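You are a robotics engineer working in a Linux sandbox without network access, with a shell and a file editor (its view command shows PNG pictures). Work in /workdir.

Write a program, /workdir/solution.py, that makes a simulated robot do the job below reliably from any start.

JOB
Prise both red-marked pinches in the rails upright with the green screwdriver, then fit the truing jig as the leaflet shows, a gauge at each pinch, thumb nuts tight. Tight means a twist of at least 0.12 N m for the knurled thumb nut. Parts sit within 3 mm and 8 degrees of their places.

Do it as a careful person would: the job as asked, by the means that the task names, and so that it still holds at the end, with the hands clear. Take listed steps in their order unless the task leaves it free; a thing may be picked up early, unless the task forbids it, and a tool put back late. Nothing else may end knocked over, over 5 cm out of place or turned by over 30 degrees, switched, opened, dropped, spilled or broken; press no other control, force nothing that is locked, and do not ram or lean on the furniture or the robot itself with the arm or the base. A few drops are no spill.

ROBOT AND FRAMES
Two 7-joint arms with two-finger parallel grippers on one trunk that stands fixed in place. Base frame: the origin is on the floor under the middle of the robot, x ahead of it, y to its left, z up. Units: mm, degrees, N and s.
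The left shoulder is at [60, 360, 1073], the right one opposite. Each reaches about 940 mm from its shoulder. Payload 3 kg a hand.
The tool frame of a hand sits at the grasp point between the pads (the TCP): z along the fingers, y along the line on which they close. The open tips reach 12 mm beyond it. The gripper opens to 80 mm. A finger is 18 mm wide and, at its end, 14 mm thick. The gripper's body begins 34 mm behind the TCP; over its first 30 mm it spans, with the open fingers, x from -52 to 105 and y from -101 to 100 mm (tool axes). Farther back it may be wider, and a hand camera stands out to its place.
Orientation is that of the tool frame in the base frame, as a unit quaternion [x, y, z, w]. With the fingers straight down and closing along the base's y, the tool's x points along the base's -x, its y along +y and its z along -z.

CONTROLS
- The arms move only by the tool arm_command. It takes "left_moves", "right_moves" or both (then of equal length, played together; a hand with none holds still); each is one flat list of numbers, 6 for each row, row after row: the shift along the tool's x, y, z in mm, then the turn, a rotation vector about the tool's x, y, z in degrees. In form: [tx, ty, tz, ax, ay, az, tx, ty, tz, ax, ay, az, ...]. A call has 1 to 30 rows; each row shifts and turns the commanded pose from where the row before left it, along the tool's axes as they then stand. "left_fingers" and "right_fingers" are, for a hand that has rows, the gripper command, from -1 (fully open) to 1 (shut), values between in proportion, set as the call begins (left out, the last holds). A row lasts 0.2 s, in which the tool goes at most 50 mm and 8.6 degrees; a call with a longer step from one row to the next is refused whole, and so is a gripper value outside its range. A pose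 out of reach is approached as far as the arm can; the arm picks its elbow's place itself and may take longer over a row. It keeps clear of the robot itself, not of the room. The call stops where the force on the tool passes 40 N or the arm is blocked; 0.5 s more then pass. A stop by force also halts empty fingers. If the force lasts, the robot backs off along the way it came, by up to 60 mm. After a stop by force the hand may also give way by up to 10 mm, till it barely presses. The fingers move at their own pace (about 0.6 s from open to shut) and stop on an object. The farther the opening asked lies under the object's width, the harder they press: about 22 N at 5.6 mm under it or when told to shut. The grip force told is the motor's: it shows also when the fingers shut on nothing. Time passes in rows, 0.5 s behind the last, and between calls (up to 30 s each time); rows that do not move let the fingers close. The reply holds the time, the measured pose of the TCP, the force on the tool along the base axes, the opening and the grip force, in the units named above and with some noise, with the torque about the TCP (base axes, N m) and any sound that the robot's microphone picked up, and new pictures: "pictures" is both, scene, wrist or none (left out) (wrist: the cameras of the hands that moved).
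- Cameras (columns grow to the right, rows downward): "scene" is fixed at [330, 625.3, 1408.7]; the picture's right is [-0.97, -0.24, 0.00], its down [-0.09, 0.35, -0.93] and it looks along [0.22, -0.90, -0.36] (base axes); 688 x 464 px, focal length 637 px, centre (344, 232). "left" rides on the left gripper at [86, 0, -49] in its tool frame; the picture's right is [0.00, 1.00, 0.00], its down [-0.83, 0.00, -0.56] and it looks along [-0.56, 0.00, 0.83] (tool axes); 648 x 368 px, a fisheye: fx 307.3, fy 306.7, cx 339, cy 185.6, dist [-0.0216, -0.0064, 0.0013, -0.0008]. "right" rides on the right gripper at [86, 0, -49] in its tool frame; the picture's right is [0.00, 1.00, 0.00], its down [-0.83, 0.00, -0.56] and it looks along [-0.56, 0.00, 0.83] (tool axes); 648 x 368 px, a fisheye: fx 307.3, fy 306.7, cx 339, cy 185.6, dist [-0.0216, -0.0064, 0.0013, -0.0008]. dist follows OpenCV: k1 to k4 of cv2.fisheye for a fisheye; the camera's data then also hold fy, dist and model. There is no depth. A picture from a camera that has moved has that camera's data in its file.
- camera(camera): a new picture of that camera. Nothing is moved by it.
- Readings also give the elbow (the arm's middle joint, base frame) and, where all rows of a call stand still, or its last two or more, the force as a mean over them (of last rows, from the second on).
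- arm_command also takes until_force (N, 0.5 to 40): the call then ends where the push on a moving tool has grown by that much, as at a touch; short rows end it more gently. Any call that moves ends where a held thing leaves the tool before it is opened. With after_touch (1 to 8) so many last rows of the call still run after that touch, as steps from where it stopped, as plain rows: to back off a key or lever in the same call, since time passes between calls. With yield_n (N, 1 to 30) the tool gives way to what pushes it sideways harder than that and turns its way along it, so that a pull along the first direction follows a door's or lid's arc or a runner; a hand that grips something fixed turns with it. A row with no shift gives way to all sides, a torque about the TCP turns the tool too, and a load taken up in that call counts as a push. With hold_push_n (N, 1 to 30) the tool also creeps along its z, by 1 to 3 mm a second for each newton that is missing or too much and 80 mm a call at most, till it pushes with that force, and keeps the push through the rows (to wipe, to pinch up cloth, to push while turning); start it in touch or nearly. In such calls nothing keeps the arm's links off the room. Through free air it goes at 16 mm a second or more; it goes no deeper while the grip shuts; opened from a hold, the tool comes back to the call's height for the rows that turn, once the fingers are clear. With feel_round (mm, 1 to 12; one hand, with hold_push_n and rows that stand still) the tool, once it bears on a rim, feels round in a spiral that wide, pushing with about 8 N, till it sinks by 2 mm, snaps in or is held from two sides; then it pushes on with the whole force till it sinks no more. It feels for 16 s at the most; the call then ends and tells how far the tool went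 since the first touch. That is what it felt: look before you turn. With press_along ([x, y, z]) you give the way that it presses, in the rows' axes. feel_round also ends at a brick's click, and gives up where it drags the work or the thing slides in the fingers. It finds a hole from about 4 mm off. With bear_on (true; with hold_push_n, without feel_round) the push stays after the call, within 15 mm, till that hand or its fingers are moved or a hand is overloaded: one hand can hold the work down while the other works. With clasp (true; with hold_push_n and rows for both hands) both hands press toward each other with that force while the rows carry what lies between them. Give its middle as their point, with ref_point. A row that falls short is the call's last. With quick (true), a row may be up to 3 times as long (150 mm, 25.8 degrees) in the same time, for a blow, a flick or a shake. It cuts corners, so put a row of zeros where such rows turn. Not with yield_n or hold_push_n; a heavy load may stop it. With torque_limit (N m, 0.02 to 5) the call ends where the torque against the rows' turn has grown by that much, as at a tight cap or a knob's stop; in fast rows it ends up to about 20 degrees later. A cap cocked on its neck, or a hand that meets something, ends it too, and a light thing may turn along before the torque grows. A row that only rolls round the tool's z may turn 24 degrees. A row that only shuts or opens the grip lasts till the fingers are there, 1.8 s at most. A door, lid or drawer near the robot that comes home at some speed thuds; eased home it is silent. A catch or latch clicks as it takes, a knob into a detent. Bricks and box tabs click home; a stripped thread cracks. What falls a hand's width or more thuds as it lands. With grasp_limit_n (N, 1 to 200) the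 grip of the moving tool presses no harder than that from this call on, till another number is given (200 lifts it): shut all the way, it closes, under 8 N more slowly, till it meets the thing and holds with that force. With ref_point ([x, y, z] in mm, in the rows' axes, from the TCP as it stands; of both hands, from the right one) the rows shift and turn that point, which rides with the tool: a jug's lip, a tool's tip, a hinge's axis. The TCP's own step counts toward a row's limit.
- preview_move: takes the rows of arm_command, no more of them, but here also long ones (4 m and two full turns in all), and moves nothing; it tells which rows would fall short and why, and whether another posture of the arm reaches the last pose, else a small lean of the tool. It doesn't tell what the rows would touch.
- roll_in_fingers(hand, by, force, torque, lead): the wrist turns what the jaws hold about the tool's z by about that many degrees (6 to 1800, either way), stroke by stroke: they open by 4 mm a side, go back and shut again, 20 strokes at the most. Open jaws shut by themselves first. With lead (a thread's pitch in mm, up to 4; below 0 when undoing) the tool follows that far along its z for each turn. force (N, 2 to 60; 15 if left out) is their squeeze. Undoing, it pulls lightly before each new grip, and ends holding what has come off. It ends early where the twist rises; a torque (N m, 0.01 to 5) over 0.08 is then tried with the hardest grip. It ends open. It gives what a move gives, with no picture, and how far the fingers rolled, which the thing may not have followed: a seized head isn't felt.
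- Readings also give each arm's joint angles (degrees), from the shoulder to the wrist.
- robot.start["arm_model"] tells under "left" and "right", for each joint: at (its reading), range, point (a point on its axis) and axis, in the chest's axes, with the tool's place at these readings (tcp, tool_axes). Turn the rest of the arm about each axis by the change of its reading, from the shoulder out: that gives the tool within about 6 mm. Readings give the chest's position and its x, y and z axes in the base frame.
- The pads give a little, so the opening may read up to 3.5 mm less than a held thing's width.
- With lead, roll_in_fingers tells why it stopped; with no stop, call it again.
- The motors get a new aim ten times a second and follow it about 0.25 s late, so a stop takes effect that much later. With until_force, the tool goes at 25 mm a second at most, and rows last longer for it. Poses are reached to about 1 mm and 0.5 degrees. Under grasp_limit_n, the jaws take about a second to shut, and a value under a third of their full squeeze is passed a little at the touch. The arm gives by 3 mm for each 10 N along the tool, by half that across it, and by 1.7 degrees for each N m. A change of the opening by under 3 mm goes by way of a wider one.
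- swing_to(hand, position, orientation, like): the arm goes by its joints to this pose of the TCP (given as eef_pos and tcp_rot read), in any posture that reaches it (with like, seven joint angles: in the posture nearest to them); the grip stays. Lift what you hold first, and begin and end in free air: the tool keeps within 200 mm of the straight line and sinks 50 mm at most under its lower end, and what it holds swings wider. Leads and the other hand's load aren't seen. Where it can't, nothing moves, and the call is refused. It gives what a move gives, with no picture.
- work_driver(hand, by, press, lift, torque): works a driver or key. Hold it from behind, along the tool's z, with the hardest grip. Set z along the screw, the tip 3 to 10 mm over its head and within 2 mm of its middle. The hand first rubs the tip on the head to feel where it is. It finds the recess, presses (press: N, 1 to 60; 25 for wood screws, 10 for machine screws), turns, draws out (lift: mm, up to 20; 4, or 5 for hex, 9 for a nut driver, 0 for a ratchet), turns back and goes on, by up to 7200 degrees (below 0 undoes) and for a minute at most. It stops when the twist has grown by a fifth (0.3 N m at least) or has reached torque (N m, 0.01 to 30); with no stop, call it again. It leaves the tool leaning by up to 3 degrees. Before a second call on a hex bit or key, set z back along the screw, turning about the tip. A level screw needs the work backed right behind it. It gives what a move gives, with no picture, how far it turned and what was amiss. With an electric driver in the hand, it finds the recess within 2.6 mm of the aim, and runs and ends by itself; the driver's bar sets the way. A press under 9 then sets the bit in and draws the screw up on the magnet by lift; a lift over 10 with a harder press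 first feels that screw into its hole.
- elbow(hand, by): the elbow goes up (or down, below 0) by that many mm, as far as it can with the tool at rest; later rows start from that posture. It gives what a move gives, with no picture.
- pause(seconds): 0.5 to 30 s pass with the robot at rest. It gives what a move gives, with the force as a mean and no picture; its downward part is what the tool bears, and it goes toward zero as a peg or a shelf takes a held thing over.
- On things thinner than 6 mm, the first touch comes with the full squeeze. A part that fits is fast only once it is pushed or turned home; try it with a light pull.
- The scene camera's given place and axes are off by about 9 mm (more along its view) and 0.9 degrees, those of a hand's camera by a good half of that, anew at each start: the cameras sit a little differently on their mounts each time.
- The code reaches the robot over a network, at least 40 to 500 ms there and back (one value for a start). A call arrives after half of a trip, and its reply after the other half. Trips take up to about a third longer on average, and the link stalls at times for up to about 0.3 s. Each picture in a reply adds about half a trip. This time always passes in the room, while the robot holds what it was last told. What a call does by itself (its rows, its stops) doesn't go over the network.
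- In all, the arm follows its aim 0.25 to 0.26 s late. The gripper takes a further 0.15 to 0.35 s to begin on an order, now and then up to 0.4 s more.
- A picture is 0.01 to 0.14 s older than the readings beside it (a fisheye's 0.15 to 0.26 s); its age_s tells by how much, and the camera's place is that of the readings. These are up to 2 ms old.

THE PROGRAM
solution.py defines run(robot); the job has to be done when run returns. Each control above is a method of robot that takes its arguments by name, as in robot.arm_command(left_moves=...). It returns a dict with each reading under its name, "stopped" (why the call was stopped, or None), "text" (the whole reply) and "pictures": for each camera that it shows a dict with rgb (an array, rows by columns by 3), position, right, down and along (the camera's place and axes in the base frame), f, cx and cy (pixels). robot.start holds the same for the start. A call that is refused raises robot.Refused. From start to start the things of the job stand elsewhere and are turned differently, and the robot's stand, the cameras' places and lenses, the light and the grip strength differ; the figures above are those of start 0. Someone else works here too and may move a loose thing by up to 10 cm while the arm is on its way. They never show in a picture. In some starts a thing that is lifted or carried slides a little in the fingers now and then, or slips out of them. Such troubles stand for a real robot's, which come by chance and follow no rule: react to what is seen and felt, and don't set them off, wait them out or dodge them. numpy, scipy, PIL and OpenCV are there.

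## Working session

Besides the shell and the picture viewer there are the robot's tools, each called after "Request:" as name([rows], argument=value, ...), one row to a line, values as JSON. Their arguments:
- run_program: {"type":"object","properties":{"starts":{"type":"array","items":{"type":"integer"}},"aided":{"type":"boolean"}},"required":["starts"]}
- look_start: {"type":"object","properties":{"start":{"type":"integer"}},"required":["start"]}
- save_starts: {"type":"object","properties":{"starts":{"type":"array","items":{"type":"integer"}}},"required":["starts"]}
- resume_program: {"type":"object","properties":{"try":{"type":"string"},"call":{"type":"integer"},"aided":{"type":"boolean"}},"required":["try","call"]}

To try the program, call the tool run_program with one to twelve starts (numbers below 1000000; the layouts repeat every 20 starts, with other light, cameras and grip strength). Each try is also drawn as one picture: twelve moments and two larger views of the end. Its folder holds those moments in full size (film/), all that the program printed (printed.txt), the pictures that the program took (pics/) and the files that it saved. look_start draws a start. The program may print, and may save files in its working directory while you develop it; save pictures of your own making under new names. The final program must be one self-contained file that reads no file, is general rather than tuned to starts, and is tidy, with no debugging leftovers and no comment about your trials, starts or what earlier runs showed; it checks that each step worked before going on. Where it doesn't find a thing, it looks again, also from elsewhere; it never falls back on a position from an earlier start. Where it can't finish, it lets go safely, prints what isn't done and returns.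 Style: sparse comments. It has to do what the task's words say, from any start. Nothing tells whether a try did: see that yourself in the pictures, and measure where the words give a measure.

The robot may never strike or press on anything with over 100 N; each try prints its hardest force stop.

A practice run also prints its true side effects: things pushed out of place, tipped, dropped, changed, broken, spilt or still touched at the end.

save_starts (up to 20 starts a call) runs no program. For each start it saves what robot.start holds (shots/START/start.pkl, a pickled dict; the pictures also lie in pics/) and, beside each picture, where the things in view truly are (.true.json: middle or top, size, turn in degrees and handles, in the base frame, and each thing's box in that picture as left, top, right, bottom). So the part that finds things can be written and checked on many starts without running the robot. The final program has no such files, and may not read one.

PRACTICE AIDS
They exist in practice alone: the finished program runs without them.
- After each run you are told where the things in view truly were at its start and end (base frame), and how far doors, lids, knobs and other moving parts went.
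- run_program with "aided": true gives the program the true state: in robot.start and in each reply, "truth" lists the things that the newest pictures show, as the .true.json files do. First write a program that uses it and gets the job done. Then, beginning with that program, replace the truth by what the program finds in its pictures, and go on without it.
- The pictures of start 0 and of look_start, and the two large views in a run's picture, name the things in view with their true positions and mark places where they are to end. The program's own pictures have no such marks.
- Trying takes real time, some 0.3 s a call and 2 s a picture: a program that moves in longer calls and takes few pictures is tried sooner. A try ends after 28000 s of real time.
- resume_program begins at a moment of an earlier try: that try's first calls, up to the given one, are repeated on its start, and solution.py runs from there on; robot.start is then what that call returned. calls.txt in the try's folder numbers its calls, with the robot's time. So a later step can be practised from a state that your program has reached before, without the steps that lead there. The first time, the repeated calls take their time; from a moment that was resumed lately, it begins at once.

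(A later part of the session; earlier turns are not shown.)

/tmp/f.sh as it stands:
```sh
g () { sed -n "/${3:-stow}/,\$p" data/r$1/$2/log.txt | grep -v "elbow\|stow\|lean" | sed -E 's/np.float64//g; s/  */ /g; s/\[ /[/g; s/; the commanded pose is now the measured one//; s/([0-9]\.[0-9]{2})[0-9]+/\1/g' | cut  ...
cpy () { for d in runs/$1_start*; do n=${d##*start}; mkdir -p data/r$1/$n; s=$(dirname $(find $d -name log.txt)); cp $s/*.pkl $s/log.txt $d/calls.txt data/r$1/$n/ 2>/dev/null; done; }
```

```bash
cd /workdir; cat src/h_site.py src/f_shape.py
```

```text
# ---------------------------------------------------------------- the work place

PLATE_BOXES = np.array([([-45, -140, MAT], [45, 140, 0]),
                        ([-10, -132, 0], [10, 132, 3]), ([-5, -132, 0], [5, 132, RAIL_TOP]),
                        ([-18.5, PINCH - 21, 0], [-6, PINCH + 21, 17]), ([6, -PINCH - 21, 0], [18.5, 21 - PINCH, 17])])


def plate_points():
    stud = np.vstack([drum_points(5.7, 0, 27), drum_points(4, 27, STUD_TOP)])
    screws = [drum_points(4, 0, 1) + p for p in grid([-33, 33], [-128, 128], [0])]
    return np.vstack([box_points(*box, 2.5) for box in PLATE_BOXES] + [stud + p for p in STUDS] + screws)


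def board_points():
    pegs = [(5, -63, y) for y in (-49, -16.3, 16.3, 49)]
    pegs += [(r, x, y) for r, x in ((5, -20.5), (3, 22)) for y in (-35, 35)]
    return np.vstack([box_points(BOARD * [-1, -1, 0], BOARD, 2.5)] +
                     [drum_points(r, 0, 6) + [x, y, BOARD[2]] for r, x, y in pegs])


def tray_points():
    x, y, z = TRAY
    return np.vstack([box_points(*b, 3) * [s, s, 1] for s in (-1, 1)
                      for b in (([x, -y, 0], [x + 8, y, z]), ([-x, y, 0], [x, y + 8, z]))])


def leaflet_points():
    sheet = leaflet_sheet(steps(0, 328, 6), steps(-211, 211, 6))
    back = [grid(steps(0, 200, 6), steps(-211, 211, 6), [6]), grid([200], steps(-211, 211, 8), steps(0, 260, 8))]
    return np.vstack([sheet] + back)


def stand_points():
    return np.vstack([box_points([-30, -30, 0], [30, 30, 6], 2.5), box_points(POST * [-1, -1, 0], POST, 3)])


CLOUDS = {'plate': plate_points(), 'board': board_points(), 'tray': tray_points(),
          'leaflet': leaflet_points(), 'stand': stand_points(), 'driver': DRIVER.cloud}
SHAPES = {'plate': plate_shape(), 'board': board_shape(), 'tray': tray_shape(),
          'leaflet': leaflet_shape(), 'stand': stand_shape()}
STOWED = Pose([0, 0, 8])


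class Site:
    """What is known of the bench: the poses of its fixed things, and the parts."""

    def __init__(self):
        self.fixed, self.parts, self.suspects, self.dismissed = {}, [], [], []

    @property
    def plate(self):
        return self.fixed['plate']

    @property
    def floor(self):
        return self.plate.p[2] + MAT

    def lacks(self, kind):
        return sum(part.kind is kind for part in self.parts) < kind.count

    def dismissals(self, part):
        """How often a close look has shown no such part there."""
        return sum(other.kind is part.kind and clash(part, other) for other in self.dismissed)

    def points(self, without=None):
        clouds = [pose(CLOUDS[name]) for name, pose in self.fixed.items()]
        return np.vstack(clouds + [part.points() for part in self.parts if part is not without])

    def level(self, points):
        """The height of the flat support under the points."""
        on = lambda name, half: (np.abs(self.fixed[name].local(points)[..., :2]) < half).all(-1)
        return self.floor - MAT * on('plate', [45, 140]) + BOARD[2] * on('board', BOARD[:2])

    def worth(self, shot, points):
        """The worth of a view, unless the plate, the board or the stand hides the points or comes close to it."""
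        worth = shot.worth(points)
        for name, half in (('plate', [45, 140, 8]), ('board', BOARD + 8 * Z), ('stand', POST)):
            a, b = self.fixed[name].local(points), self.fixed[name].local(shot.eye.p)
            t = (np.outer([-1, 1], half)[:, None] - a) / (b - a + 1e-9)
            enters, leaves = t.min(0).max(1), t.max(0).min(1)
            worth[(0 < enters) & (enters < leaves)] *= 0.1
        return worth

    def misfit(self, part):
        """How far the part's body would reach into its support or the rails, or hover over everything."""
        inner, P = part.pose(part.kind.body * (1 - 2 / part.kind.half)), part.points()
        sunk = [-box_distance(self.plate.local(inner), *box).min() for box in PLATE_BOXES]
        feet = P[P[:, 2] < P[:, 2].min() + 3] if slope(part.up) > 45 else P
        others = Space(self.points(part), 0, 0).within(part.pose.p - 50, part.pose.p + 50).points
        gap = min((feet[:, 2] - self.level(feet)).min(), cKDTree(others).query(feet)[0].min())
        return max(0, (self.level(inner) - inner[:, 2]).max(), 2 * max(sunk), gap - 2)

    def spots(self, step, inset=8):
        """Places all over the supports, where a part might lie."""
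        x, y = TRAY[:2] - inset
        P = self.fixed['tray'](grid(steps(-x, x, step), steps(-y, y, step), [0]))
        behind = self.fixed['leaflet'].local(P)
        P = P[(behind[:, 0] < 0) | (np.abs(behind[:, 1]) > 210)]
        P[:, 2] = self.level(P)
        return P


# ---------------------------------------------------------------- finding the parts

ANY_TURN = [turn(Z, a) @ turn(Y, b) @ turn(X, c)
            for a, b, c in grid(range(0, 180, 20), [-45, -22, 0, 22, 45, 90], range(0, 360, 24))]


def best_views(site, shots, point, count, size=15):
    worths = np.array([site.worth(shot, point[None])[0] * shot.shows(point + size * spokes(4)).all() for shot in shots])
    return [shots[i] for i in np.argsort(-worths)[:count] if worths[i] > 0]


def votes(site, shots, places, measure):
    """The mean of measure(shot, places) over the shots, each by its worth."""
    total, weight = np.zeros(len(places)), np.full(len(places), 0.2)
    for shot in shots:
        worth = site.worth(shot, places)
        seen = worth > 0.1
        if seen.any():
            total[seen] += worth[seen] * measure(shot, places[seen])
            weight[seen] += worth[seen]
    return total / weight


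def peaks(places, values, least, apart, count):
    order = np.argsort(-values)[:(values > least).sum()]
    while len(order) and count:
        yield places[order[0]]
        order, count = order[np.linalg.norm(places[order, :2] - places[order[0], :2], axis=1) > apart], count - 1


def colour_votes(site, shots, places, colour):
    patch = 6 * np.vstack([spokes(6), [0, 0, 0]])
    share = lambda shot, P: sample(shot.colour(colour), shot.project(P[:, None] + patch)).mean(1) / 255
    return votes(site, shots, places, share)


def ring_votes(site, shots, places):
    ring = Shape(curved=True)
    for up, (radius, count) in itertools.product((1, -1), ((10, 12), (6, 8))):
        ring.circle(radius, 4 * up, up, count)
        ring.face('black', spokes(2) * 8 + 4 * up * Z, Z * up)
    return votes(site, shots, places, lambda shot, P: ring.score(P, np.tile(np.eye(3), (len(P), 1, 1)), [shot], 1))


def clutter_votes(site, shots, places):
    """How busy all the shots are where nothing is known to be."""
    known = site.points()
    free = cKDTree(known[known[:, 2] > site.level(known) + 0.5, :2]).query(places[:, :2])[0] > 4
    return free * votes(site, shots, places, lambda shot, P: np.log1p(100 * sample(shot.clutter(), shot.project(P))))


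def blob_middle(places, values, start, radius):
    for _ in range(5):
        near = np.linalg.norm(places[:, :2] - start[:2], axis=1) < radius
        start = np.average(places[near], 0, values[near] ** 2 + 1e-9)
    return start


def tilts(angle, count, sweep=360):
    return [turn(Z, a) @ turn(X, angle) for a in np.arange(count) * sweep / count]


def leans(angle):
    return [turn(axis, angle) for axis in spokes(8)]


def rests(kind, on_board):
    """The ways in which a part can lie on a flat support: its turns, and the height of its middle."""
    if kind.round:
        return [(tilts(0, 1), kind.half[2]), (tilts(90, 12, 180), kind.half[0])]
    if kind is BRIDGE:
        return [(tilts(0, 18, 180), kind.half[2]), (tilts(90, 18, 180), kind.half[1])]
    upright = tilts(0, 18, 180)
    return [(upright, 20), (tilts(90, 30), 8), (tilts(180, 18, 180), 7)] + ([(upright, 7)] if on_board else [])


def fit_part(site, kind, near, shots, reach=6):
    """The part of this kind that best explains what the shots show near the point."""
    places = near + grid(steps(-reach, reach, 3), steps(-reach, reach, 3), [0])
    places[:, 2] = site.level(places)

    def best(places, turns, spread, tries, blur=2):
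        score, pose = kind.shape.search(places, np.array(turns), shots, spread, tries, blur)
        return Part(kind, pose, score - 0.04 * min(8, site.misfit(Part(kind, pose))))

    on_board = places[:, 2].max() > site.plate.p[2] + 1
    fits = [best(places + Z * height, turns, [1.5, 1.5, 0, 0, 0, 5], 2) for turns, height in rests(kind, on_board)]
    resting = max(fits, key=lambda part: part.score)
    raised = np.vstack([places + Z * (kind.half[2] + z) for z in (3, 8, 13, 18)])
    turns = tilts(20, 6) + tilts(40, 10) + tilts(65, 12) if kind.round else [R @ resting.pose.R for R in leans(25)]
    fits = [best(raised, [resting.pose.R] + turns, [1.5, 1.5, 2, 6, 6, 5], 3)]
    if not kind.round and -0.2 < max(resting.margin, fits[0].margin) < 0.12:
        fits.append(best(raised[::2], ANY_TURN, [2, 2, 2, 7, 7, 7], 6, 3))
    leaning = max(fits, key=lambda part: part.score)
    return leaning if leaning.score > resting.score + (0.05 if kind.round else 0.12) else resting


def clash(a, b):
    near = b.pose.local(a.pose(a.kind.cloud * 0.6))
    return box_distance(near, -0.7 * b.kind.half, 0.7 * b.kind.half).min() < 0


def contested(site, part, shots, known=None):
    """Whether another part that takes the same room explains the shots as well."""
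    rivals = [other for other in site.parts if other is not known and clash(part, other)]
    margin = lambda other: other.kind.shape.refine(other.pose, shots, [1, 1, 1, 2, 2, 2])[0] - other.kind.least
    return any(other.fitted or other.kind is part.kind or margin(other) > min(part.margin, 0.1) for other in rivals)


def find_parts(site, shots, wanted, spots):
    """Adds the parts that the shots show over the spots, as far as their kinds are wanted and not complete."""
    short = lambda kind: kind in wanted and site.lacks(kind)
    tried = []

    def follow_up(places, values, least, kinds, count=25, sure=0.02):
        for peak, kind in itertools.product(peaks(places, values, least, 12, count), kinds):
            middle = peak if kind is SPACER else blob_middle(places, values, peak, kind.half[0] + 4)
            taken = any(np.linalg.norm((part.points() - peak)[:, :2], axis=1).min() < 7 for part in site.parts)
            if taken or not short(kind) or any(k is kind and np.hypot(*(p - middle)[:2]) < 4 for k, p in tried):
                continue
            tried.append((kind, middle))
            views = best_views(site, shots, middle, 3, kind.half[0])
            part = len(views) > 1 and fit_part(site, kind, middle, views)
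            if part and part.margin > -0.15 and site.dismissals(part) < 2 and not contested(site, part, views):
                (site.parts if part.margin > sure else site.suspects).append(part)

    places = np.vstack([spots[::2] + 9 * Z, spots[::2] + 22 * Z])
    for colour, least, kinds in (('red', 0.3, (BRIDGE, ROLLER)), ('brass', 0.5, (GAUGE, NUT))):
        if any(map(short, kinds)):
            follow_up(places, colour_votes(site, shots, places, colour), least, kinds)
    if short(SPACER):
        follow_up(spots + 4 * Z, ring_votes(site, shots, spots + 4 * Z), 0.18, [SPACER])
    if any(map(short, KINDS)):
        follow_up(spots + 11 * Z, clutter_votes(site, shots, spots + 11 * Z), 1.5, KINDS, 20, 0.1)


# ---------------------------------------------------------------- shapes and their fit to pictures

def best_fit(fits):
    return max(fits, key=lambda fit: fit[0])


class Shape:
    """Samples of a thing's edges (point, tangent, two face normals, rounded) and coloured faces.

    outline names a colour that must end at the thing's outline; a curved thing isn't matched to long lines.
    """

    def __init__(self, outline=None, curved=False):
        self.lines = np.zeros((0, 13), np.float32)
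        self.faces, self.outline, self.curved = {}, outline, curved

    def line(self, P, T, A, B, rounded=False):
        rows = np.hstack([*np.broadcast_arrays(P, T, A, B), np.full((len(P), 1), rounded)])
        self.lines = np.vstack([self.lines, rows]).astype(np.float32)

    def face(self, colour, P, N, weight=1.0):
        rows = np.hstack([*np.broadcast_arrays(P, N), np.full((len(P), 1), weight)])
        self.faces[colour] = np.vstack([self.faces.get(colour, rows[:0]), rows]).astype(np.float32)

    def circle(self, radius, z, up, count, middle=(0, 0), outer=False):
        out = spokes(count)
        self.line(out * radius + [*middle, z], np.cross(Z, out), Z * up, out if outer else Z * up)

    def drum(self, radius, low, high, count, colour, bevel=0.0):
        out = spokes(count)
        for z, up in ((low, -1), (high, 1)):
            self.circle(radius - bevel, z, up, count, outer=True)
        for z in (0.7 * low + 0.3 * high, 0.3 * low + 0.7 * high):
            self.line(out * radius + Z * z, Z, out @ turn(Z, 180 / count), out @ turn(Z, -180 / count), True)
        self.face(colour, out[::2] * radius + Z * (low + high) / 2, out[::2])

    def box(self, low, high, step, colour, hidden=None, paint=None):
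        """A box, less its side whose normal is hidden; paint is the spacing of its colour samples."""
        bounds, E = np.array([low, high], float), np.eye(3)
        inner = lambda k, gap: (lambda v: (v[1:] + v[:-1]) / 2)(steps(*bounds[:, k], gap))
        sides = [(k, s, E[k] * (2 * s - 1)) for k in range(3) for s in (0, 1)]
        sides = [side for side in sides if hidden is None or side[2] @ hidden < 1]
        for (i, s, A), (j, t, B) in itertools.combinations(sides, 2):
            if i != j:
                k = 3 - i - j
                self.line(E[i] * bounds[s, i] + E[j] * bounds[t, j] + np.outer(inner(k, step), E[k]), E[k], A, B)
        for i, s, N in sides:
            self.face(colour, grid(*[[bounds[s, i]] if k == i else inner(k, paint or 2 * step) for k in range(3)]), N)

    def fit(self, p, R, shots, blur=0):
        """For each pose, how well edges and colours agree with the shots, each from 0 to 1."""
        totals = np.zeros((6, len(p)))
        P, T, A, B, rounded = np.split(self.lines, [3, 6, 9, 12], axis=1)
        for shot in shots:
            Q = (shot.eye.R.T @ R).astype(np.float32)
            t = shot.eye.local(p).astype(np.float32)
            eye = -np.einsum('hi,hij->hj', t, Q)
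            facing = lambda P, N: (eye @ N.T - (P * N).sum(1)) / np.linalg.norm(eye, axis=1, keepdims=True)
            moved = lambda V: (Q.reshape(-1, 3) @ V.T).reshape(len(p), 3, -1).transpose(0, 2, 1)
            a, b = facing(P, A), facing(P, B)
            plain = np.where(rounded.T > 0, a * b < 0, ramp(np.maximum(a, b), 0.03, 0.4))
            h, k = np.nonzero(plain)
            points = moved(P)[h, k] + t[h]
            uv = shot.pixels(points)
            dx, dy = (shot.pixels(points + 0.5 * moved(T)[h, k]) - uv).T
            c, s = sample(shot.edges(blur, self.curved), uv).T
            length = dx * dx + dy * dy + 1e-9
            weight = np.sqrt(length) * plain[h, k]
            totals[0] += np.bincount(h, weight * (c * (dy * dy - dx * dx) - 2 * s * dx * dy) / length, len(p))
            totals[1] += np.bincount(h, weight, len(p))
            for colour, rows in self.faces.items():
                plain = ramp(facing(rows[:, :3], rows[:, 3:6]), 0, 0.6)
                h, k = np.nonzero(plain)
                value = sample(shot.colour(colour), shot.pixels(moved(rows[:, :3])[h, k] + t[h])) / 255
                weight = rows[k, 6] * plain[h, k]
                totals[2] += np.bincount(h, value * weight, len(p))
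                totals[3] += np.bincount(h, np.maximum(weight, 0), len(p))
            if self.outline:
                h, k = np.nonzero(a * b < 0)
                value = sample(shot.colour(self.outline), shot.pixels(moved(P + 3.5 * unit(A + B))[h, k] + t[h])) / 255
                totals[4] += np.bincount(h, value, len(p))
                totals[5] += np.bincount(h, None, len(p))
        edge, inside, outside = totals[::2] / (totals[1::2] + 1e-6)
        return edge, inside - outside if self.faces else np.ones(len(p))

    def score(self, p, R, shots, blur=0):
        parts = [self.fit(p[i:i + 1500], R[i:i + 1500], shots, blur) for i in range(0, len(p), 1500)]
        edge, colour = np.hstack(parts)
        return edge + 0.6 * (colour - 1)

    def refine(self, pose, shots, spread, blurs=(2, 2, 1, 1, 1, 0, 0, 0, 0, 0), count=120, axes=np.eye(3)):
        """Climbs from the pose to a better one; spread is the first step along and about each of the axes."""
        random = np.random.default_rng(0)
        mean, scatter = np.zeros(6), np.diag(np.square(spread, dtype=float))
        poses = lambda D: (pose.p + D[:, :3] @ axes.T, turn(D[:, 3:] @ axes.T, 1) @ pose.R)
        for blur in blurs:
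            D = random.multivariate_normal(np.zeros(6), scatter, count)
            best = D[np.argsort(-self.score(*poses(mean + D), shots, blur))[:count // 8]]
            mean, scatter = mean + best.mean(0), 0.3 * scatter + 0.7 * best.T @ best / len(best)
        p, R = poses(mean[None])
        return self.score(p, R, shots)[0], Pose(p[0], R[0])

    def search(self, places, turns, shots, spread, tries=3, blur=2):
        """The best fit that grows from any of the places in any of the turns."""
        p, R = np.repeat(places, len(turns), 0), np.tile(turns, (len(places), 1, 1))
        scores = self.score(p, R, shots, blur).reshape(len(places), len(turns))
        starts = [Pose(places[scores[:, k].argmax()], turns[k]) for k in np.argsort(-scores.max(0))[:tries]]
        fits = [self.refine(s, shots, spread, (blur, 2, 1, 1, 0), 80) for s in starts]
        return self.refine(best_fit(fits)[1], shots, np.array(spread) / 3, (1, 0, 0, 0, 0, 0))


def yaw_turns(angles):
    return np.array([turn(Z, a) for a in angles])
```

```bash
cd /workdir; . /tmp/f.sh; g 026 126 "inspect thumb" 260 | head -24; g 028 138 NUT 170 | grep "NUT roll\|NUT gripped" ; g 028 138 NUT 170 | grep NUT | sed -n '70,100p' | cut -c5-
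```

```text
1116 inspect thumb nut right [0.1 -203. 14.5] 0 0.51 
1116 grasp right 0.4 [0. 0. 0. -30.] [0. -0. 6.7] 33.96 True
1121 hover 0.43 [0.1 -0.2 0. ]
1133 picked -0.5 21.3 [-0.9 -0. 6.3]
1136 load 0.37 [0.9 -0. 0. ] 
1139 down 8.2 of 11.0 [0.3 -0.4]
1139 roll [0.8 0.5 -2.9] [-0.1 1. -80.8] [20.3 -4.3 24.4 130.1 3.4 54. 93.1] None 980.0
1203 roll [1.1 0.8 -4.3] [-0.1 -0.1 -80.7] [20.3 -4. 24.7 130.5 2.1 53.2 93.4] None 980.0
1267 roll [0.5 3.1 -1.1] [0. -0.3 75.2] [25.6 -3.6 19.6 130.4 1.4 53.1 -61.8] the twist at the wrist rose to the torque asked for 282.0
1328 !! right stopped in row 5 (right hand): the force on the tool passed its limit at 55 N (the readings are from after the [417.5 14.3 1021.3] [25.4 -2.4 20.6 129.2 1.9 52.3 -42.8]
1332 twist 0.06 0.02 28.1
1334 twist 0.06 0.08 28.8
1336 twist 0.06 0.04 28.3
1338 twist 0.06 0.08 28.5
1343 roll [5.5 -3.8 -0.2] [-0.5 -0.2 -49.5] [23.7 -2.6 21.3 129.3 1.2 52.9 6.4] the twist at the wrist rose to the torque asked for 37.0
1365 twist 0.03 0.22 36.9
1367 twist 0.03 0.12 36.5
1369 twist 0.03 0.24 37.3
1382 sits thumb nut 0.37 [0.5 -0.1 0.4] 1.5 
1389 inspect thumb nut right [90.2 -336.6 -4.5] 0 0.43 
1389 grasp right 0.6 [0. 0. 0. 90.] [-0. -0. 6.7] 33.97 True
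1394 hover 0.46 [0.3 0.3 0. ]
1406 picked 0.9 21.3 [-0.6 -0. 7.5]
1411 load 0.4 [1.2 0. -0. ] 
 741 NUT roll the twist at the wrist rose to the torque asked for 86.0 3 [0.2 0. -0.6] [0.2 0. -0.6] [(1024.0, -175.0)]
 771 NUT gripped 0.0 21.0 30.1 [(1024.0, -175.0)]
 834 NUT gripped 0.01 21.1 30.2 [(1023.0, 133.0)]
 965 NUT roll None 1160.0 7 [0.4 0.7 -3.6] [0.4 0.7 -3.6] [(1020.0, -140.0)]
1040 NUT roll None 1160.0 7 [-0.7 1.2 -2. ] [0.3 0.7 -6.8] [(1016.0, -159.0)]
1115 NUT roll None 731.0 9 [0.5 1. 1.2] [0.6 0.8 -5.6] [(1016.0, -161.0)]
1196 NUT roll None 980.0 8 [0.4 1.2 -0.4] [0.5 0.3 -6.2] [(1016.0, -163.0)]
1277 NUT roll None 980.0 6 [0. 1.5 -0.7] [0.5 -0.5 -6.1] [(1016.0, -164.0)]
1352 NUT gripped 0.02 21.1 29.6 [(1016.0, -164.0)]
1416 NUT gripped -0.01 21.4 30.2 [(1016.0, -165.0)]
1525 NUT roll None 1110.0 7 [0.1 -0.4 -4.7] [0.1 -0.4 -4.7] [(1020.0, -76.0)]
1597 NUT roll None 1110.0 7 [0.6 1.6 -3.8] [-0.2 0.4 -8.3] [(1016.0, -106.0)]
1669 NUT roll the twist at the wrist rose to the torque asked for 11.0 2 [0.1 1.4 -0.1] [-0.2 0.4 -8.4] [(1016.0, -124.0)]
1686 NUT gripped 0.06 21.4 29.8 [(1016.0, -124.0)]
1749 NUT gripped 0.08 21.2 30.3 [(1016.0, -128.0)]
 NUT 21.6 [0.23, 0.14, 0.12, 0.12] 0.15 21.0 [-0.9 10.2 1.2] 
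 NUT 24.8 [0.23, 0.18, 0.14, 0.1] 0.16 21.3 [-1. 11.1 0.9] [(1016.0, -166.0)]
 NUT 27.8 [0.07, 0.11, 0.12, 0.05] 0.08 21.4 [-1.1 11.5 0.8] 
 NUT 30.8 [0.15, 0.09, 0.09, 0.07] 0.1 21.4 [-0.4 10.6 -0.3] [(1016.0, -166.0)]
 NUT 34.0 [0.11, 0.04, 0.07, 0.05] 0.06 21.4 [-0.7 8. -0.2] 
 NUT 36.9 [0.04, 0.0, 0.06, 0.03] 0.03 21.3 [-0.5 10.2 0.8] [(1016.0, -166.0)]
 NUT 40.2 [0.02, -0.04, 0.02, -0.01] -0.00 21.1 [0. 8. -0.5] 
 NUT 43.2 [0.01, -0.01, -0.01, 0.01] 0.0 21.0 [3.2 9.2 -0.8] [(1016.0, -166.0)]
 NUT 46.0 [0.05, 0.09, 0.02, 0.03] 0.04 21.0 [-0.9 6. 0.4] 
 NUT 48.8 [0.22, 0.19, 0.09, 0.13] 0.15 21.0 [1.9 5.8 1.4] [(1016.0, -167.0)]
 NUT opened [(1016.0, -167.0)]
 NUT [(1024.0, -45.0)]
 NUT roll None 1110.0 7 [0.1 -0.4 -4.7] [0.1 -0.4 -4.7] [(1020.0, -76.0)]
 NUT roll None 1110.0 7 [0.6 1.6 -3.8] [-0.2 0.4 -8.3] [(1016.0, -106.0)]
 NUT roll the twist at the wrist rose to the torque asked for 11.0 2 [0.1 1.4 -0.1] [-0.2 0.4 -8.4] [(1016.0, -124.0)]
 NUT gripped 0.06 21.4 29.8 [(1016.0, -124.0)]
 NUT 2.6 [0.14, 0.08, 0.07, 0.06] 0.08 21.4 [1.9 4.6 0.7] 
 NUT 5.9 [0.12, 0.04, 0.02, -0.02] 0.04 21.4 [1.5 4.4 0.8] [(1016.0, -124.0)]
 NUT 8.7 [0.04, 0.0, 0.03, -0.04] 0.00 21.3 [1.9 4.7 -0.5] 
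 NUT 11.9 [0.05, -0.01, -0.02, -0.01] 0.00 21.2 [4.3 7.4 0.6] [(1016.0, -124.0)]
 NUT 14.8 [0.03, -0.03, -0.04, 0.01] -0.00 20.9 [4.4 5.6 0.1] 
 NUT 17.8 [0.11, 0.12, 0.03, -0.01] 0.06 20.9 [2.4 4. 0.8] [(1016.0, -124.0)]
 NUT 20.7 [0.19, 0.22, 0.1, 0.05] 0.14 20.9 [0.6 3.6 0.4] 
 NUT 23.7 [0.29, 0.13, 0.07, -0.01] 0.12 20.9 [5.1 5.2 0.1] [(1016.0, -126.0)]
 NUT 26.7 [0.24, 0.14, 0.13, 0.12] 0.15 21.1 [4.4 5.5 0.1] 
 NUT 29.7 [0.15, 0.14, 0.07, 0.1] 0.11 21.2 [1.1 0. -0.3] [(1016.0, -128.0)]
 NUT 32.7 [0.12, 0.09, 0.08, 0.07] 0.09 21.6 [3.7 4. 0.3] 
 NUT 35.8 [0.18, 0.03, 0.02, 0.02] 0.06 21.6 [4.9 3.7 0. ] [(1016.0, -128.0)]
 NUT 39.0 [0.13, 0.05, 0.04, 0.08] 0.07 21.6 [2.9 3.2 0.9] 
 NUT 41.8 [0.06, 0.03, -0.02, -0.06] 0.00 21.6 [4.8 4.5 0.2] [(1016.0, -128.0)]
 NUT 44.9 [0.08, -0.01, -0.04, -0.05] -0.00 21.0 [4.5 2.7 0.2] 
```

```bash
cd /workdir; . /tmp/f.sh; sed -n '/relocate board/,$p' data/r026/147/log.txt | grep -v "elbow\|lean\|twist\|roll \[" | sed -E 's/np.float64//g; s/  */ /g; s/\[ /[/g; s/; the commanded pose is now the measured one//' | cut -c1-140 | head -230
```

```text
 154 relocate board 0.73 [-35.8 -258.5 -12. ] -2.8
 154 parts 11 shots 30
 154 bridge [-73.8 234.5 -7.5] 0 0.8 
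 154 roller [121.7 -292.9 -6.5] 0 0.63 
 154 roller [-71.1 24.1 -6.5] 0 0.73 
 154 thumb nut [-77.4 -289.3 14.5] 0 0.48 
 154 gauge [24.2 -296.5 14. ] 0 0.49 
 154 gauge [72.2 -140.1 8. ] 0 0.48 
 154 thumb nut [-58. -81.7 -0.6] 84 0.52 
 154 spacer [-111.9 -25.8 -8. ] 0 0.65 
 154 spacer [-87.6 -172.7 -8. ] 0 0.57 
 154 spacer [22.1 84.9 4. ] 0 0.45 
 154 spacer [-124.9 -331.2 -8. ] 0 0.35 
 191 driver grip 35
 209 !! left stopped in row 11 (left hand): the held thing left the tool [518.9 174.6 1218.7] [-3.4 -31.6 25. 137. -1.1 39.8 24.9]
 226 in stand? 0.3 [0.6 0.1 154.9] 
 226 driver grip 35
 277 driver 3 0.58 [0.3 -0.2 1.3] [-0. 0.3 0. ] 
 287 floor [-0.2 57.7 4.2] True
 296 wedged [2.7 83.8 7.8] True
 333 floor [-0.3 -57.5 -2.9] False
 353 in stand? -0.54 [1.3 1. 236.7] 
 425 lying? [10.8 -159.3 33. ] 0.24 [13. -197.8 20.8] [0. -1. 0.]
 425 lying? [15.8 -219.1 87. ] 0.18 [15. -206. 41.4] [0.1 -1. 0.2]
 425 lying? [170. -333.8 68. ] -0.13 [180.4 -348. 43.2] [1. -0.1 -0.2]
 425 lying? [229.7 -333.8 68. ] -0.04 [198.7 -343.5 49.6] [1. 0. 0.1]
 425 lying? [120.3 -333.8 68. ] -0.09 [89.3 -342.4 52.8] [-1. 0. 0.1]
 440 no route left [14.4 -88.5 115.6] [-13.1 22.5 0. 30.1] 0.57 [-18.3 -47.6 7.5 125.1 5.5 102.3 -11.9]
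 450 no route left [29.3 -113.5 132.8] [-5.5 -9.6 0. -209.8] 0.37 [-112.3 -25.8 154.3 80.1 22. 80.2 69.7]
 450 no route left [45.6 -104.2 168.1] [-5.5 -9.6 0. -209.8] 0.49 [-112.3 -25.8 154.3 80.1 22. 80.2 69.7]
 450 no route left [9.5 -151.1 146.5] [0. -1.2 0. -179.8] 0.79 [-112.3 -25.8 154.3 80.1 22. 80.2 69.7]
 450 no route left [-15. -116.7 132.8] [0. -11. 0. -179.8] 0.3 [-112.3 -25.8 154.3 80.1 22. 80.2 69.7]
 450 no route left [-3.8 -115. 328.2] [-5.7 9.6 0. 30.2] 1.25 [-112.3 -25.8 154.3 80.1 22. 80.2 69.7]
 462 unwind left [3.6 -47.6 -4.1 125.6 -3.1 101.8 0.2]
 478 close 0.46 [12.8 -197.1 22.3] [0. -1. 0.] 
 478 lift driver ('right', array([-0., -0., 146.]), 49.58918624369534, 46)
 524 no route left [-98.2 -226.8 106.1] [-20. -34.6 0. -210. ] 0 [22.3 43. 49.3 61. -32.1 87. -146. ]
 524 no route left [-102.8 -244. 106.1] [-0. -40. 0. -180.] 0.38 [22.3 43. 49.3 61. -32.1 87. -146. ]
 524 no route left [-114.4 -236.2 141.4] [-20. -34.6 0. -210. ] 0 [22.3 43. 49.3 61. -32.1 87. -146. ]
 528 close 0.47 [13. -196.1 21.9] [-0. -1. 0.] 
 528 lift driver ('right', array([-0., -0., 166.]), 19.40697273002013, 46)
 566 driver 0 0.0 [-2.2 2.2 0.4] [0.5 0.2 -0. ] 
 585 stow 0.0 0.0 -12.3 [0.2 -1.1 87.7]
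 593 stow -1.0 [-0. -0.1 -1. ]
 607 driver grip 35
 648 no route right [98.3 -24. 215.6] [30.9 17.9 0. 120.1] 0.29 [34.6 -53.5 10.9 157.6 26.6 43.1 -30.7]
 648 no route right [63. -60.4 221.2] [19.4 33.8 0. 150.1] 0.53 [34.6 -53.5 10.9 157.6 26.6 43.1 -30.7]
 662 driver 3 0.49 [0.7 -0.4 4.2] [-0.6 0.3 -90. ] 
 678 stow 0.0 0.0 -11.2 [0.1 0.6 88.8]
 683 stow 4.2 [1.8 0.4 4.2]
 700 in stand? 0.29 [0.6 0.9 154.8] 
 700 driver grip 35
 750 driver 3 0.56 [-0.2 -0.9 0.4] [-0.1 0.2 0. ] 
 762 floor [-0.1 -58.7 3.2] True
 774 wedged [-1.9 -85.6 7.5] True
 825 driver 3 0.57 [-1.1 0.2 3. ] [-0.2 0.3 -0. ] 
 838 stow 0.0 0.0 -12.3 [-0.7 0.4 87.7]
 845 stow 0.7 [0. -0.5 0.7]
 863 in stand? 0.27 [0.2 0.3 154.8] 
 876 pinch 1 3.4 92 [-35.3 84.9 131.6] {}
 881 pinch -1 3.6 96 [-3.8 -81.3 140.7] {}
 890 inspect gauge right [72.3 -140.3 8. ] 0 0.49 
 890 grasp right 5.2 [3.1 -9.5 0. 18.2] [0. 0. 5.9] 52.000000000000014 False
 898 hover 0.54 [0.2 -0.2 0. ]
 909 picked -0.1 40.0 [-1.1 0. 5.7]
 913 !! right stopped in row 7 (right hand): the held thing left the tool [520.8 -137.8 1069.7] [0.2 -11.8 25.2 133.8 4.3 47.1 9.2]
 913 lost it
 928 search gauge 3 [(array([72.1, -140.1, 8. ]), 0.61)] 
 937 inspect gauge right [72. -140.2 8. ] 0 0.53 
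 937 grasp right 5.9 [3. -9.5 0. 17.4] [-0. -0. 5.9] 52.000000000000014 False
 947 hover 0.51 [-0.1 -0.5 0. ]
 958 picked 0.2 39.9 [-0. 0. 6.]
 969 set down [-97.7 89.4 8.1] 10 0 [0. 1.1 0.1]
 980 inspect gauge right [-97.6 89.6 8. ] 0 0.54 
 980 grasp right 0.6 [0. 0. 0. 90.6] [0. 0. 7.2] 28.000000000000004 True
 988 hover 0.38 [-0.1 0.7 0. ]
1001 picked -0.3 15.8 [0.9 -0. 7. ]
1004 load 0.03 [0.2 -0. 0. ] 
1013 down -0.7 of 13.0 [-0.1 0.7]
1025 sits gauge 0.63 [0.6 -0.2 0.1] 1.4 
1034 inspect gauge right [24.4 -296.3 14. ] 0 0.32 
1034 grasp right 0.8 [0. 0. 0. 87.7] [0. 0. 7.2] 28.00000000000001 True
1041 hover 0.17 [0.6 0.1 0. ]
1053 picked 0.4 15.7 [-0.2 0. 7.8]
1056 load 0.02 [0.3 0. -0. ] 
1065 down -0.7 of 13.0 [0.2 0.4]
1075 sits gauge 0.59 [0.5 -0.1 -0.5] 2.3 
1081 inspect spacer right [-111.8 -25.7 -8. ] 0 0.61 
1081 grasp right 0.6 [0. 0. 0. 30.] [0. 0. 9.5] 31.95352780262544 True
1088 hover 0.52 [0.1 -0.2 0. ]
1101 picked 0.2 19.1 [1. 0. 9.8]
1106 load 0.21 [1.4 -0. 0. ] 
1117 down 25.8 of 47.0 [0.7 -0. ]
1123 feel 0.2 [0.2 -0.4]
1134 sits spacer 0.37 [0.9 -0.4 -0.1] 5.2 
1146 inspect spacer right [22.5 84.7 4. ] 0 0.48 
1146 grasp right 11.1 [-2.6 9.7 0. 195. ] [-2.5 -0. 10.9] 31.95681492504758 False
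1162 hover 0.54 [-0.7 -0.2 0. ]
1176 picked 0.0 18.4 [-3.5 0. 10.7]
1188 set down [-97.9 -31.2 -8.3] 10 0 [-0.2 0.5 -0.3]
1198 inspect spacer right [-98.6 -30.7 -8. ] 0 0.58 
1198 grasp right 0.7 [0. 0. 0. 150.] [-0. 0. 9.5] 31.951051067940718 True
1206 hover 0.64 [-0. -0.3 0. ]
1220 picked 0.5 18.8 [-0.7 0. 10. ]
1224 load 0.19 [0.5 0. -0. ] 
1235 down 26.5 of 47.0 [0.2 0.6]
1238 !! right stopped in row 10 (right hand): the force on the tool passed its limit at 40 N (the readings are from after th [513.3 -49.8 98
1238 feel 0.1 [-0. -0.]
1249 sits spacer 0.29 [-0.1 -0. -0.2] 2.7 
1256 inspect roller right [-70.9 24.1 -6.5] 0 0.65 
1256 grasp right 2.6 [0. 0. 0. 195.] [-0. -0. 8.7] 46.97713449293599 True
1264 hover 0.6 [-0.5 -0.1 0. ]
1277 picked -0.1 34.2 [-0.1 0. 8.6]
1280 load 0.48 [0.9 -0. -0. ] 
1287 down 3.8 of 39.0 [0.2 -0.8]
1294 feel -0.6 [0.8 0.2]
1304 sits roller 0.39 [-0.1 0.4 0.1] 1.5 
1312 inspect roller right [121.7 -292.9 -6.5] 0 0.66 
1312 grasp right 1.1 [0. 0. 0. 90.] [0. 0. 8.7] 46.97796449735944 True
1321 hover 0.68 [0.4 0.5 0. ]
1334 picked -0.4 34.3 [-1. -0. 8.4]
1340 load 0.39 [1.2 0. 0. ] 
1351 down 18.8 of 39.0 [0.7 -0.5]
1358 feel -0.4 [0. 0.3]
1368 sits roller 0.4 [-0.1 0.2 0.2] 1.7 
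1377 inspect spacer right [-87.5 -172.8 -8. ] 0 0.52 
1377 grasp right 1.0 [0. 0. 0. 90.] [-0. -0. 9.5] 31.963127921547734 True
1385 hover 0.03 [0.8 10.8 0. ]
1393 inspect spacer right [-90.4 -169.1 -2. ] 90 0.06 
1393 forget 
1403 search spacer 3 [(array([-24.3, -162.2, -8. ]), 0.65)] 
1411 inspect spacer right [-24.2 -162.2 -8. ] 0 0.7 
1411 grasp right 0.5 [0. 0. 0. 105.] [-0. -0. 9.5] 31.97011129053041 True
1417 hover 0.68 [-0.2 0.1 0. ]
1430 picked -0.7 19.1 [0. 0. 8.9]
1435 load 0.38 [0.7 0. -0. ] 
1446 down 5.8 of 28.0 [-0.5 -0.2]
1453 feel -0.1 [0.2 0.3]
1463 sits spacer 0.35 [0.3 -0.2 0.4] 0.7 
1476 inspect spacer right [-124.6 -331.4 -8. ] 0 0.4 
1476 no grasp 
1476 drag ('right', array([-15., 0., 0., -90.]), array([0. , -4.5, 18.1]), array([22.6, -8.2, 0. ]))
1497 dragged [22.1 -7.9 -0.1] [-2.1 -0.9 6.1] None
1510 inspect spacer right [-103. -339.8 -7.3] 1 0.63 
1510 grasp right 6.0 [0.1 -0.9 0. -86.8] [-2.5 -0. 9.5] 31.945246688093295 True
1518 hover 0.01 [-0.2 0.9 0. ]
1527 inspect spacer right [-102.7 -339.5 -8. ] 0 0.67 
1527 grasp right 3.3 [0. 0. 0. -90.] [-0. -0. 9.5] 31.97025007980146 True
1535 hover -0.03 [-0.1 -0.6 0. ]
1548 picked 0.0 18.1 [0.5 0. 9.4]
1553 load 0.05 [0.4 0. -0. ] 
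1566 down 0.0 of 28.0 [-0.3 0.4]
1576 sits spacer 0.37 [0.2 0.3 -0.1] 2.8 
1592 inspect bridge left [-73.5 234. -7.5] 0 0.78 
1592 grasp left 7.9 [0. 0. 0. 6.5] [0. 0. 9.5] 80 False
1602 hover 0.81 [0.4 0.4 0. ]
1615 picked -0.8 71.8 [0.4 0. 8.8]
1623 set down [-96.5 148.4 -7.5] 0 0 [1.2 0.1 -0. ]
1636 inspect bridge left [-96.5 148.7 -7.5] 0 0.77 
1636 grasp left 0.8 [0. 0. 0. -89.7] [0. 0. 9.5] 36.0 True
1644 hover 0.84 [0.1 -0.5 0. ]
1660 picked -0.6 23.5 [-0.2 0. 9.1]
1664 !! left stopped in row 15 (left hand): the held thing left the tool [483.6 -42.5 1049.6] [16.4 8.2 28.3 112.5 -4.6 60.4 42.2]
1664 lost it
1682 search bridge 3 [(array([-68.4, 38.6, 0.2]), 0.79)] 
1695 inspect bridge right [-68.6 38.8 -0.1] 12 0.78 
1695 grasp right 2.4 [-0.1 -12.1 0. 207.1] [-0. -0. 9.5] 36.0 True
1703 hover 0.82 [0. -0.2 0. ]
1714 picked -0.1 23.9 [0.4 0. 9.4]
1718 load 0.15 [-4.3 -0. -0. ] 
1718 no route left [-93.4 53.1 171.1] [-21.2 -36.2 0. -30.3] 0 [4.5 -47.1 -5.1 125.2 -3.5 101.6 -0.2]
1718 no route left [-93.4 53.1 171.1] [-21.2 -36.2 0. -30.3] 0 [4.5 -47.1 -5.1 125.2 -3.5 101.6 -0.2]
1718 load* 1 0.53 [1. -0.4 -3.9] 0.9 
1731 down 4.5 of 20.0 [0.2 0.4]
1736 feel 4.3 [0.4 -1.1]
1741 load 0.1 [-4.5 0. -0. ] 
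1741 no route left [-93.4 52.5 171.6] [-21.2 -36.2 0. -30.3] 0 [4.5 -47.1 -5.1 125.2 -3.5 101.6 -0.2]
1741 no route left [-93.4 52.5 171.6] [-21.2 -36.2 0. -30.3] 0 [4.5 -47.1 -5.1 125.2 -3.5 101.6 -0.2]
1741 load* 1 0.54 [0.8 -0.2 -3.9] 0.7 
1757 down 5.0 of 20.0 [0.3 0.5]
1767 feel 3.7 [0.4 -0.8]
1771 load 0.13 [-3.9 0. -0. ] 
1771 no route left [-93.1 53.4 171. ] [-21.2 -36.2 0. -30.3] 0 [4.5 -47.1 -5.1 125.2 -3.5 101.6 -0.2]
1771 no route left [-93.1 53.4 171. ] [-21.2 -36.2 0. -30.3] 0 [4.5 -47.1 -5.1 125.2 -3.5 101.6 -0.2]
1771 load* 1 0.55 [0.7 -0.3 -3.4] 0.1 
1784 down 14.8 of 20.0 [-0.2 -0.6]
1792 feel 3.4 [0.4 -0.1]
1796 feel 3.5 [0.1 -0.5]
1807 set down [-96.7 40.9 -4.3] 0 0 [1.1 0.6 3.1]
1817 inspect bridge right [-97.3 41.2 -7.5] 0 0.82 
1817 grasp right 1.3 [0. 0. 0. 180.] [0. 0. 9.5] 36.0 True
1825 hover 0.83 [-0.2 0.2 0. ]
1838 picked 0.0 23.8 [-0.1 0. 9.5]
1842 load 0.37 [0.2 0. -0. ] 
1852 down 19.3 of 20.0 [0.5 0.1]
1860 feel 0.2 [-0. -0.5]
1870 sits bridge 0.32 [0.3 -0.4 0.8] 1.3 
1882 inspect thumb nut right [-58.9 -81.6 -0.8] 90 0.41 
1882 grasp right 9.5 [0.3 -20. 0. 0.9] [0. 0. 7.2] 33.95007320443838 False
1892 hover 0.07 [0.4 0.2 0. ]
1907 inspect thumb nut right [-58.9 -81.7 -1. ] 90 0.33 
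1907 grasp right 9.9 [0.8 -20. 0. 182.2] [2.5 0. 6.1] 33.9435625572889 False
1916 hover 0.26 [-0.1 0. 0. ]
1933 picked -0.7 20.5 [1.7 -0. 5.3]
1946 set down [-97.8 4.6 1.4] 26 44 [-0.1 0.3 0.4]
1964 inspect thumb nut right [-102.3 4.8 -4.5] 0 0.47 
1964 grasp right 1.2 [-0. -0. 0. 135.] [0. -0. 6.7] 33.966584038949065 True
1971 hover 0.43 [-0.6 0.3 0. ]
1989 picked 0.1 21.6 [-1.7 -0. 6.9]
1992 load 0.29 [1.3 0. -0. ] 
2002 down 8.4 of 11.0 [0. -0.]
2319 sits thumb nut 0.38 [0.2 -0.2 1. ] 3.1 
2327 inspect thumb nut right [-77.8 -288.9 14.5] 0 0.39 
2327 grasp right 1.4 [0. 0. 0. 165.] [0. 0. 6.7] 33.96388820166603 True
2337 hover 0.48 [-0.2 -0.1 0. ]
2349 picked 0.2 21.1 [-0.2 -0. 6.7]
2354 load 0.3 [0.9 0. 0. ] 
2364 down 8.5 of 11.0 [-0.4 -0.5]
2708 sits thumb nut 0.42 [0. -0.4 0.8] 4.4 
2716 sits gauge 0.59 [1. 0.4 -0.8] 2.0 
2722 sits gauge 0.42 [0.4 0.5 -1. ] 1.6 
2729 end: real 2562 s, cpu 188 s, 202 pictures
```

```bash
cd /workdir; . /tmp/f.sh; for r in 019 023 024 026 028; do echo "$r: $(grep -h 'load\*' data/r$r/*/log.txt | awk '{print $3}' | sort | uniq -c | tr '\n' ' ')"; done; grep -h -B3 'load\*' data/r026/{120,122,126}/log.txt | sed -E 's/  */ /g' | cut -c1-150; g 026 122 "inspect gauge" | head -50
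```

```text
019:      10 1       1 3 
023: 
024:       4 1 
026:       8 1       2 3 
028:       1 1 
1117 down 3.2 of 20.0 [-1. 0.3]
1123 feel 3.2 [ 0.3 -0.4]
1126 load 0.24 [-1.8 -0. 0. ] 
1126 load* 1 0.55 [ 0.1 0.7 -1.9] 0.3 
--
1147 feel 2.8 [-0.4 0.1]
1152 feel 2.9 [-0.4 -0. ]
1155 load 0.17 [-1.4 0. 0. ] 
1155 load* 1 0.56 [ 0.6 0.7 -2.2] 0.1 
--
1064 elbow left [-113. 419.1 1343.4] [-113.5 418.1 1344.6] [ 14.4 -48.4 -9.9 125.5 -7.2 102. 6.2] None
1075 no route left [-150.7 18.2 169.8] [-33.8 -19.5 0. -60.1] 0 [ 54. -11.1 -14.4 133.5 33.7 20.7 -49. ]
1075 no route left [-115.7 54.4 174.9] [-21. -36.4 0. -30.1] 0 [ 54. -11.1 -14.4 133.5 33.7 20.7 -49. ]
1088 load* 3 0.13 [ 5.4 0.1 -2.9] 0.2 
--
 442 hover 0.55 [-0.1 0.6 0. ]
 454 picked 2.1 15.3 [ 0.5 -0. 8.4]
 458 load 0.09 [-3.1 0. 0. ] 
 472 load* 3 0.08 [-0.3 -0. -2.9] 0.2 
 441 inspect gauge right [26.4 -226. 14. ] 0 0.34 
 441 grasp right 0.8 [0. 0. 0. 91.2] [0. 0. 7.2] 28.00 True
 448 hover 0.18 [0.5 0.3 0. ]
 462 picked -0.3 15.9 [0.2 0. 6.9]
 467 load 0.06 [1.3 0. 0. ] 
 473 down -0.6 of 13.0 [0. -0.8]
 487 sits gauge 0.39 [-0.2 -0.3 -0.2] 1.9 
 500 inspect gauge right [99.7 -321. 8. ] 0 0.51 
 500 grasp right 5.1 [0. 0. 0. 46.4] [0. 0. 7.2] 52.00 False
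 509 hover 0.8 [-0.2 -0.2 0. ]
 521 picked 0.5 39.6 [0.3 0. 6.7]
 531 set down [-86.1 -152.1 8.2] 0 0 [-0.2 -0.1 0.2]
 542 inspect gauge right [-89.8 -148.2 8. ] 0 0.57 
 542 grasp right 0.9 [0. 0. 0. 135.2] [0. 0. 7.2] 28.0 True
 550 hover 0.45 [0.2 -0.6 0. ]
 563 picked -0.8 15.6 [-0.3 -0. 6.5]
 566 load 0.01 [0.3 -0. -0. ] 
 576 down 10.6 of 13.0 [-0.1 -0.1]
 582 feel -0.5 [-0.6 -1.7]
 594 sits gauge 0.35 [-2.4 0.3 -0.8] 2.6 
 602 inspect gauge right [-0.3 -87.3 24.1] 1 0.23 
 612 inspect spacer right [-81.5 -63.5 -8. ] 0 0.52 
 612 grasp right 0.8 [0. 0. 0. 15.] [-0. -0. 9.5] 31.96 True
 619 hover 0.54 [0.7 0.4 0. ]
 633 picked -0.1 19.2 [0.5 0. 9.4]
 637 load 0.17 [1.6 0. 0. ] 
 650 down 0.1 of 47.0 [-0.1 0.6]
 662 sits spacer 0.28 [0.6 0.6 -0.4] 1.5 
 671 inspect spacer right [63.5 -27.6 -8. ] 0 0.61 
 671 grasp right 3.2 [0. 0. 0. 0.] [0. -0. 9.5] 31.94 True
 682 hover 0.59 [0.7 0.3 0. ]
 695 picked 0.1 18.1 [-0.1 0. 9.9]
 698 load 0.03 [1.1 -0. 0. ] 
 705 down 26.4 of 47.0 [-0.4 -0.1]
 714 feel 0.0 [-0.2 0.4]
 726 sits spacer 0.37 [-0.1 0.6 0.9] 3.1 
 735 inspect roller right [-88.1 34.6 -6.5] 0 0.61 
 735 grasp right 0.7 [0. 0. 0. -15.] [0. 0. 8.7] 46.96 True
 743 hover 0.65 [0.4 -0. 0. ]
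 755 picked 0.2 33.6 [0. -0. 9.]
 758 load 0.45 [0.9 0. -0. ] 
 772 down -0.2 of 39.0 [-0.2 0.2]
 783 sits roller 0.39 [-0. 0.2 0.4] 1.5 
 792 inspect roller right [31. 70.1 5.5] 0 0.61 
 792 grasp right 3.3 [0. 0. 0. -15.] [0. 0. 11.1] 46.97 True
 799 hover 0.32 [-0.2 0.2 0. ]
 816 picked 0.6 33.5 [0.7 -0. 11.7]
 819 load 0.38 [0.2 0. 0. ] 
 829 down 0.2 of 39.0 [0.1 -0. ]
 839 sits roller 0.39 [-0.8 0.3 0.4] 0.9 
```

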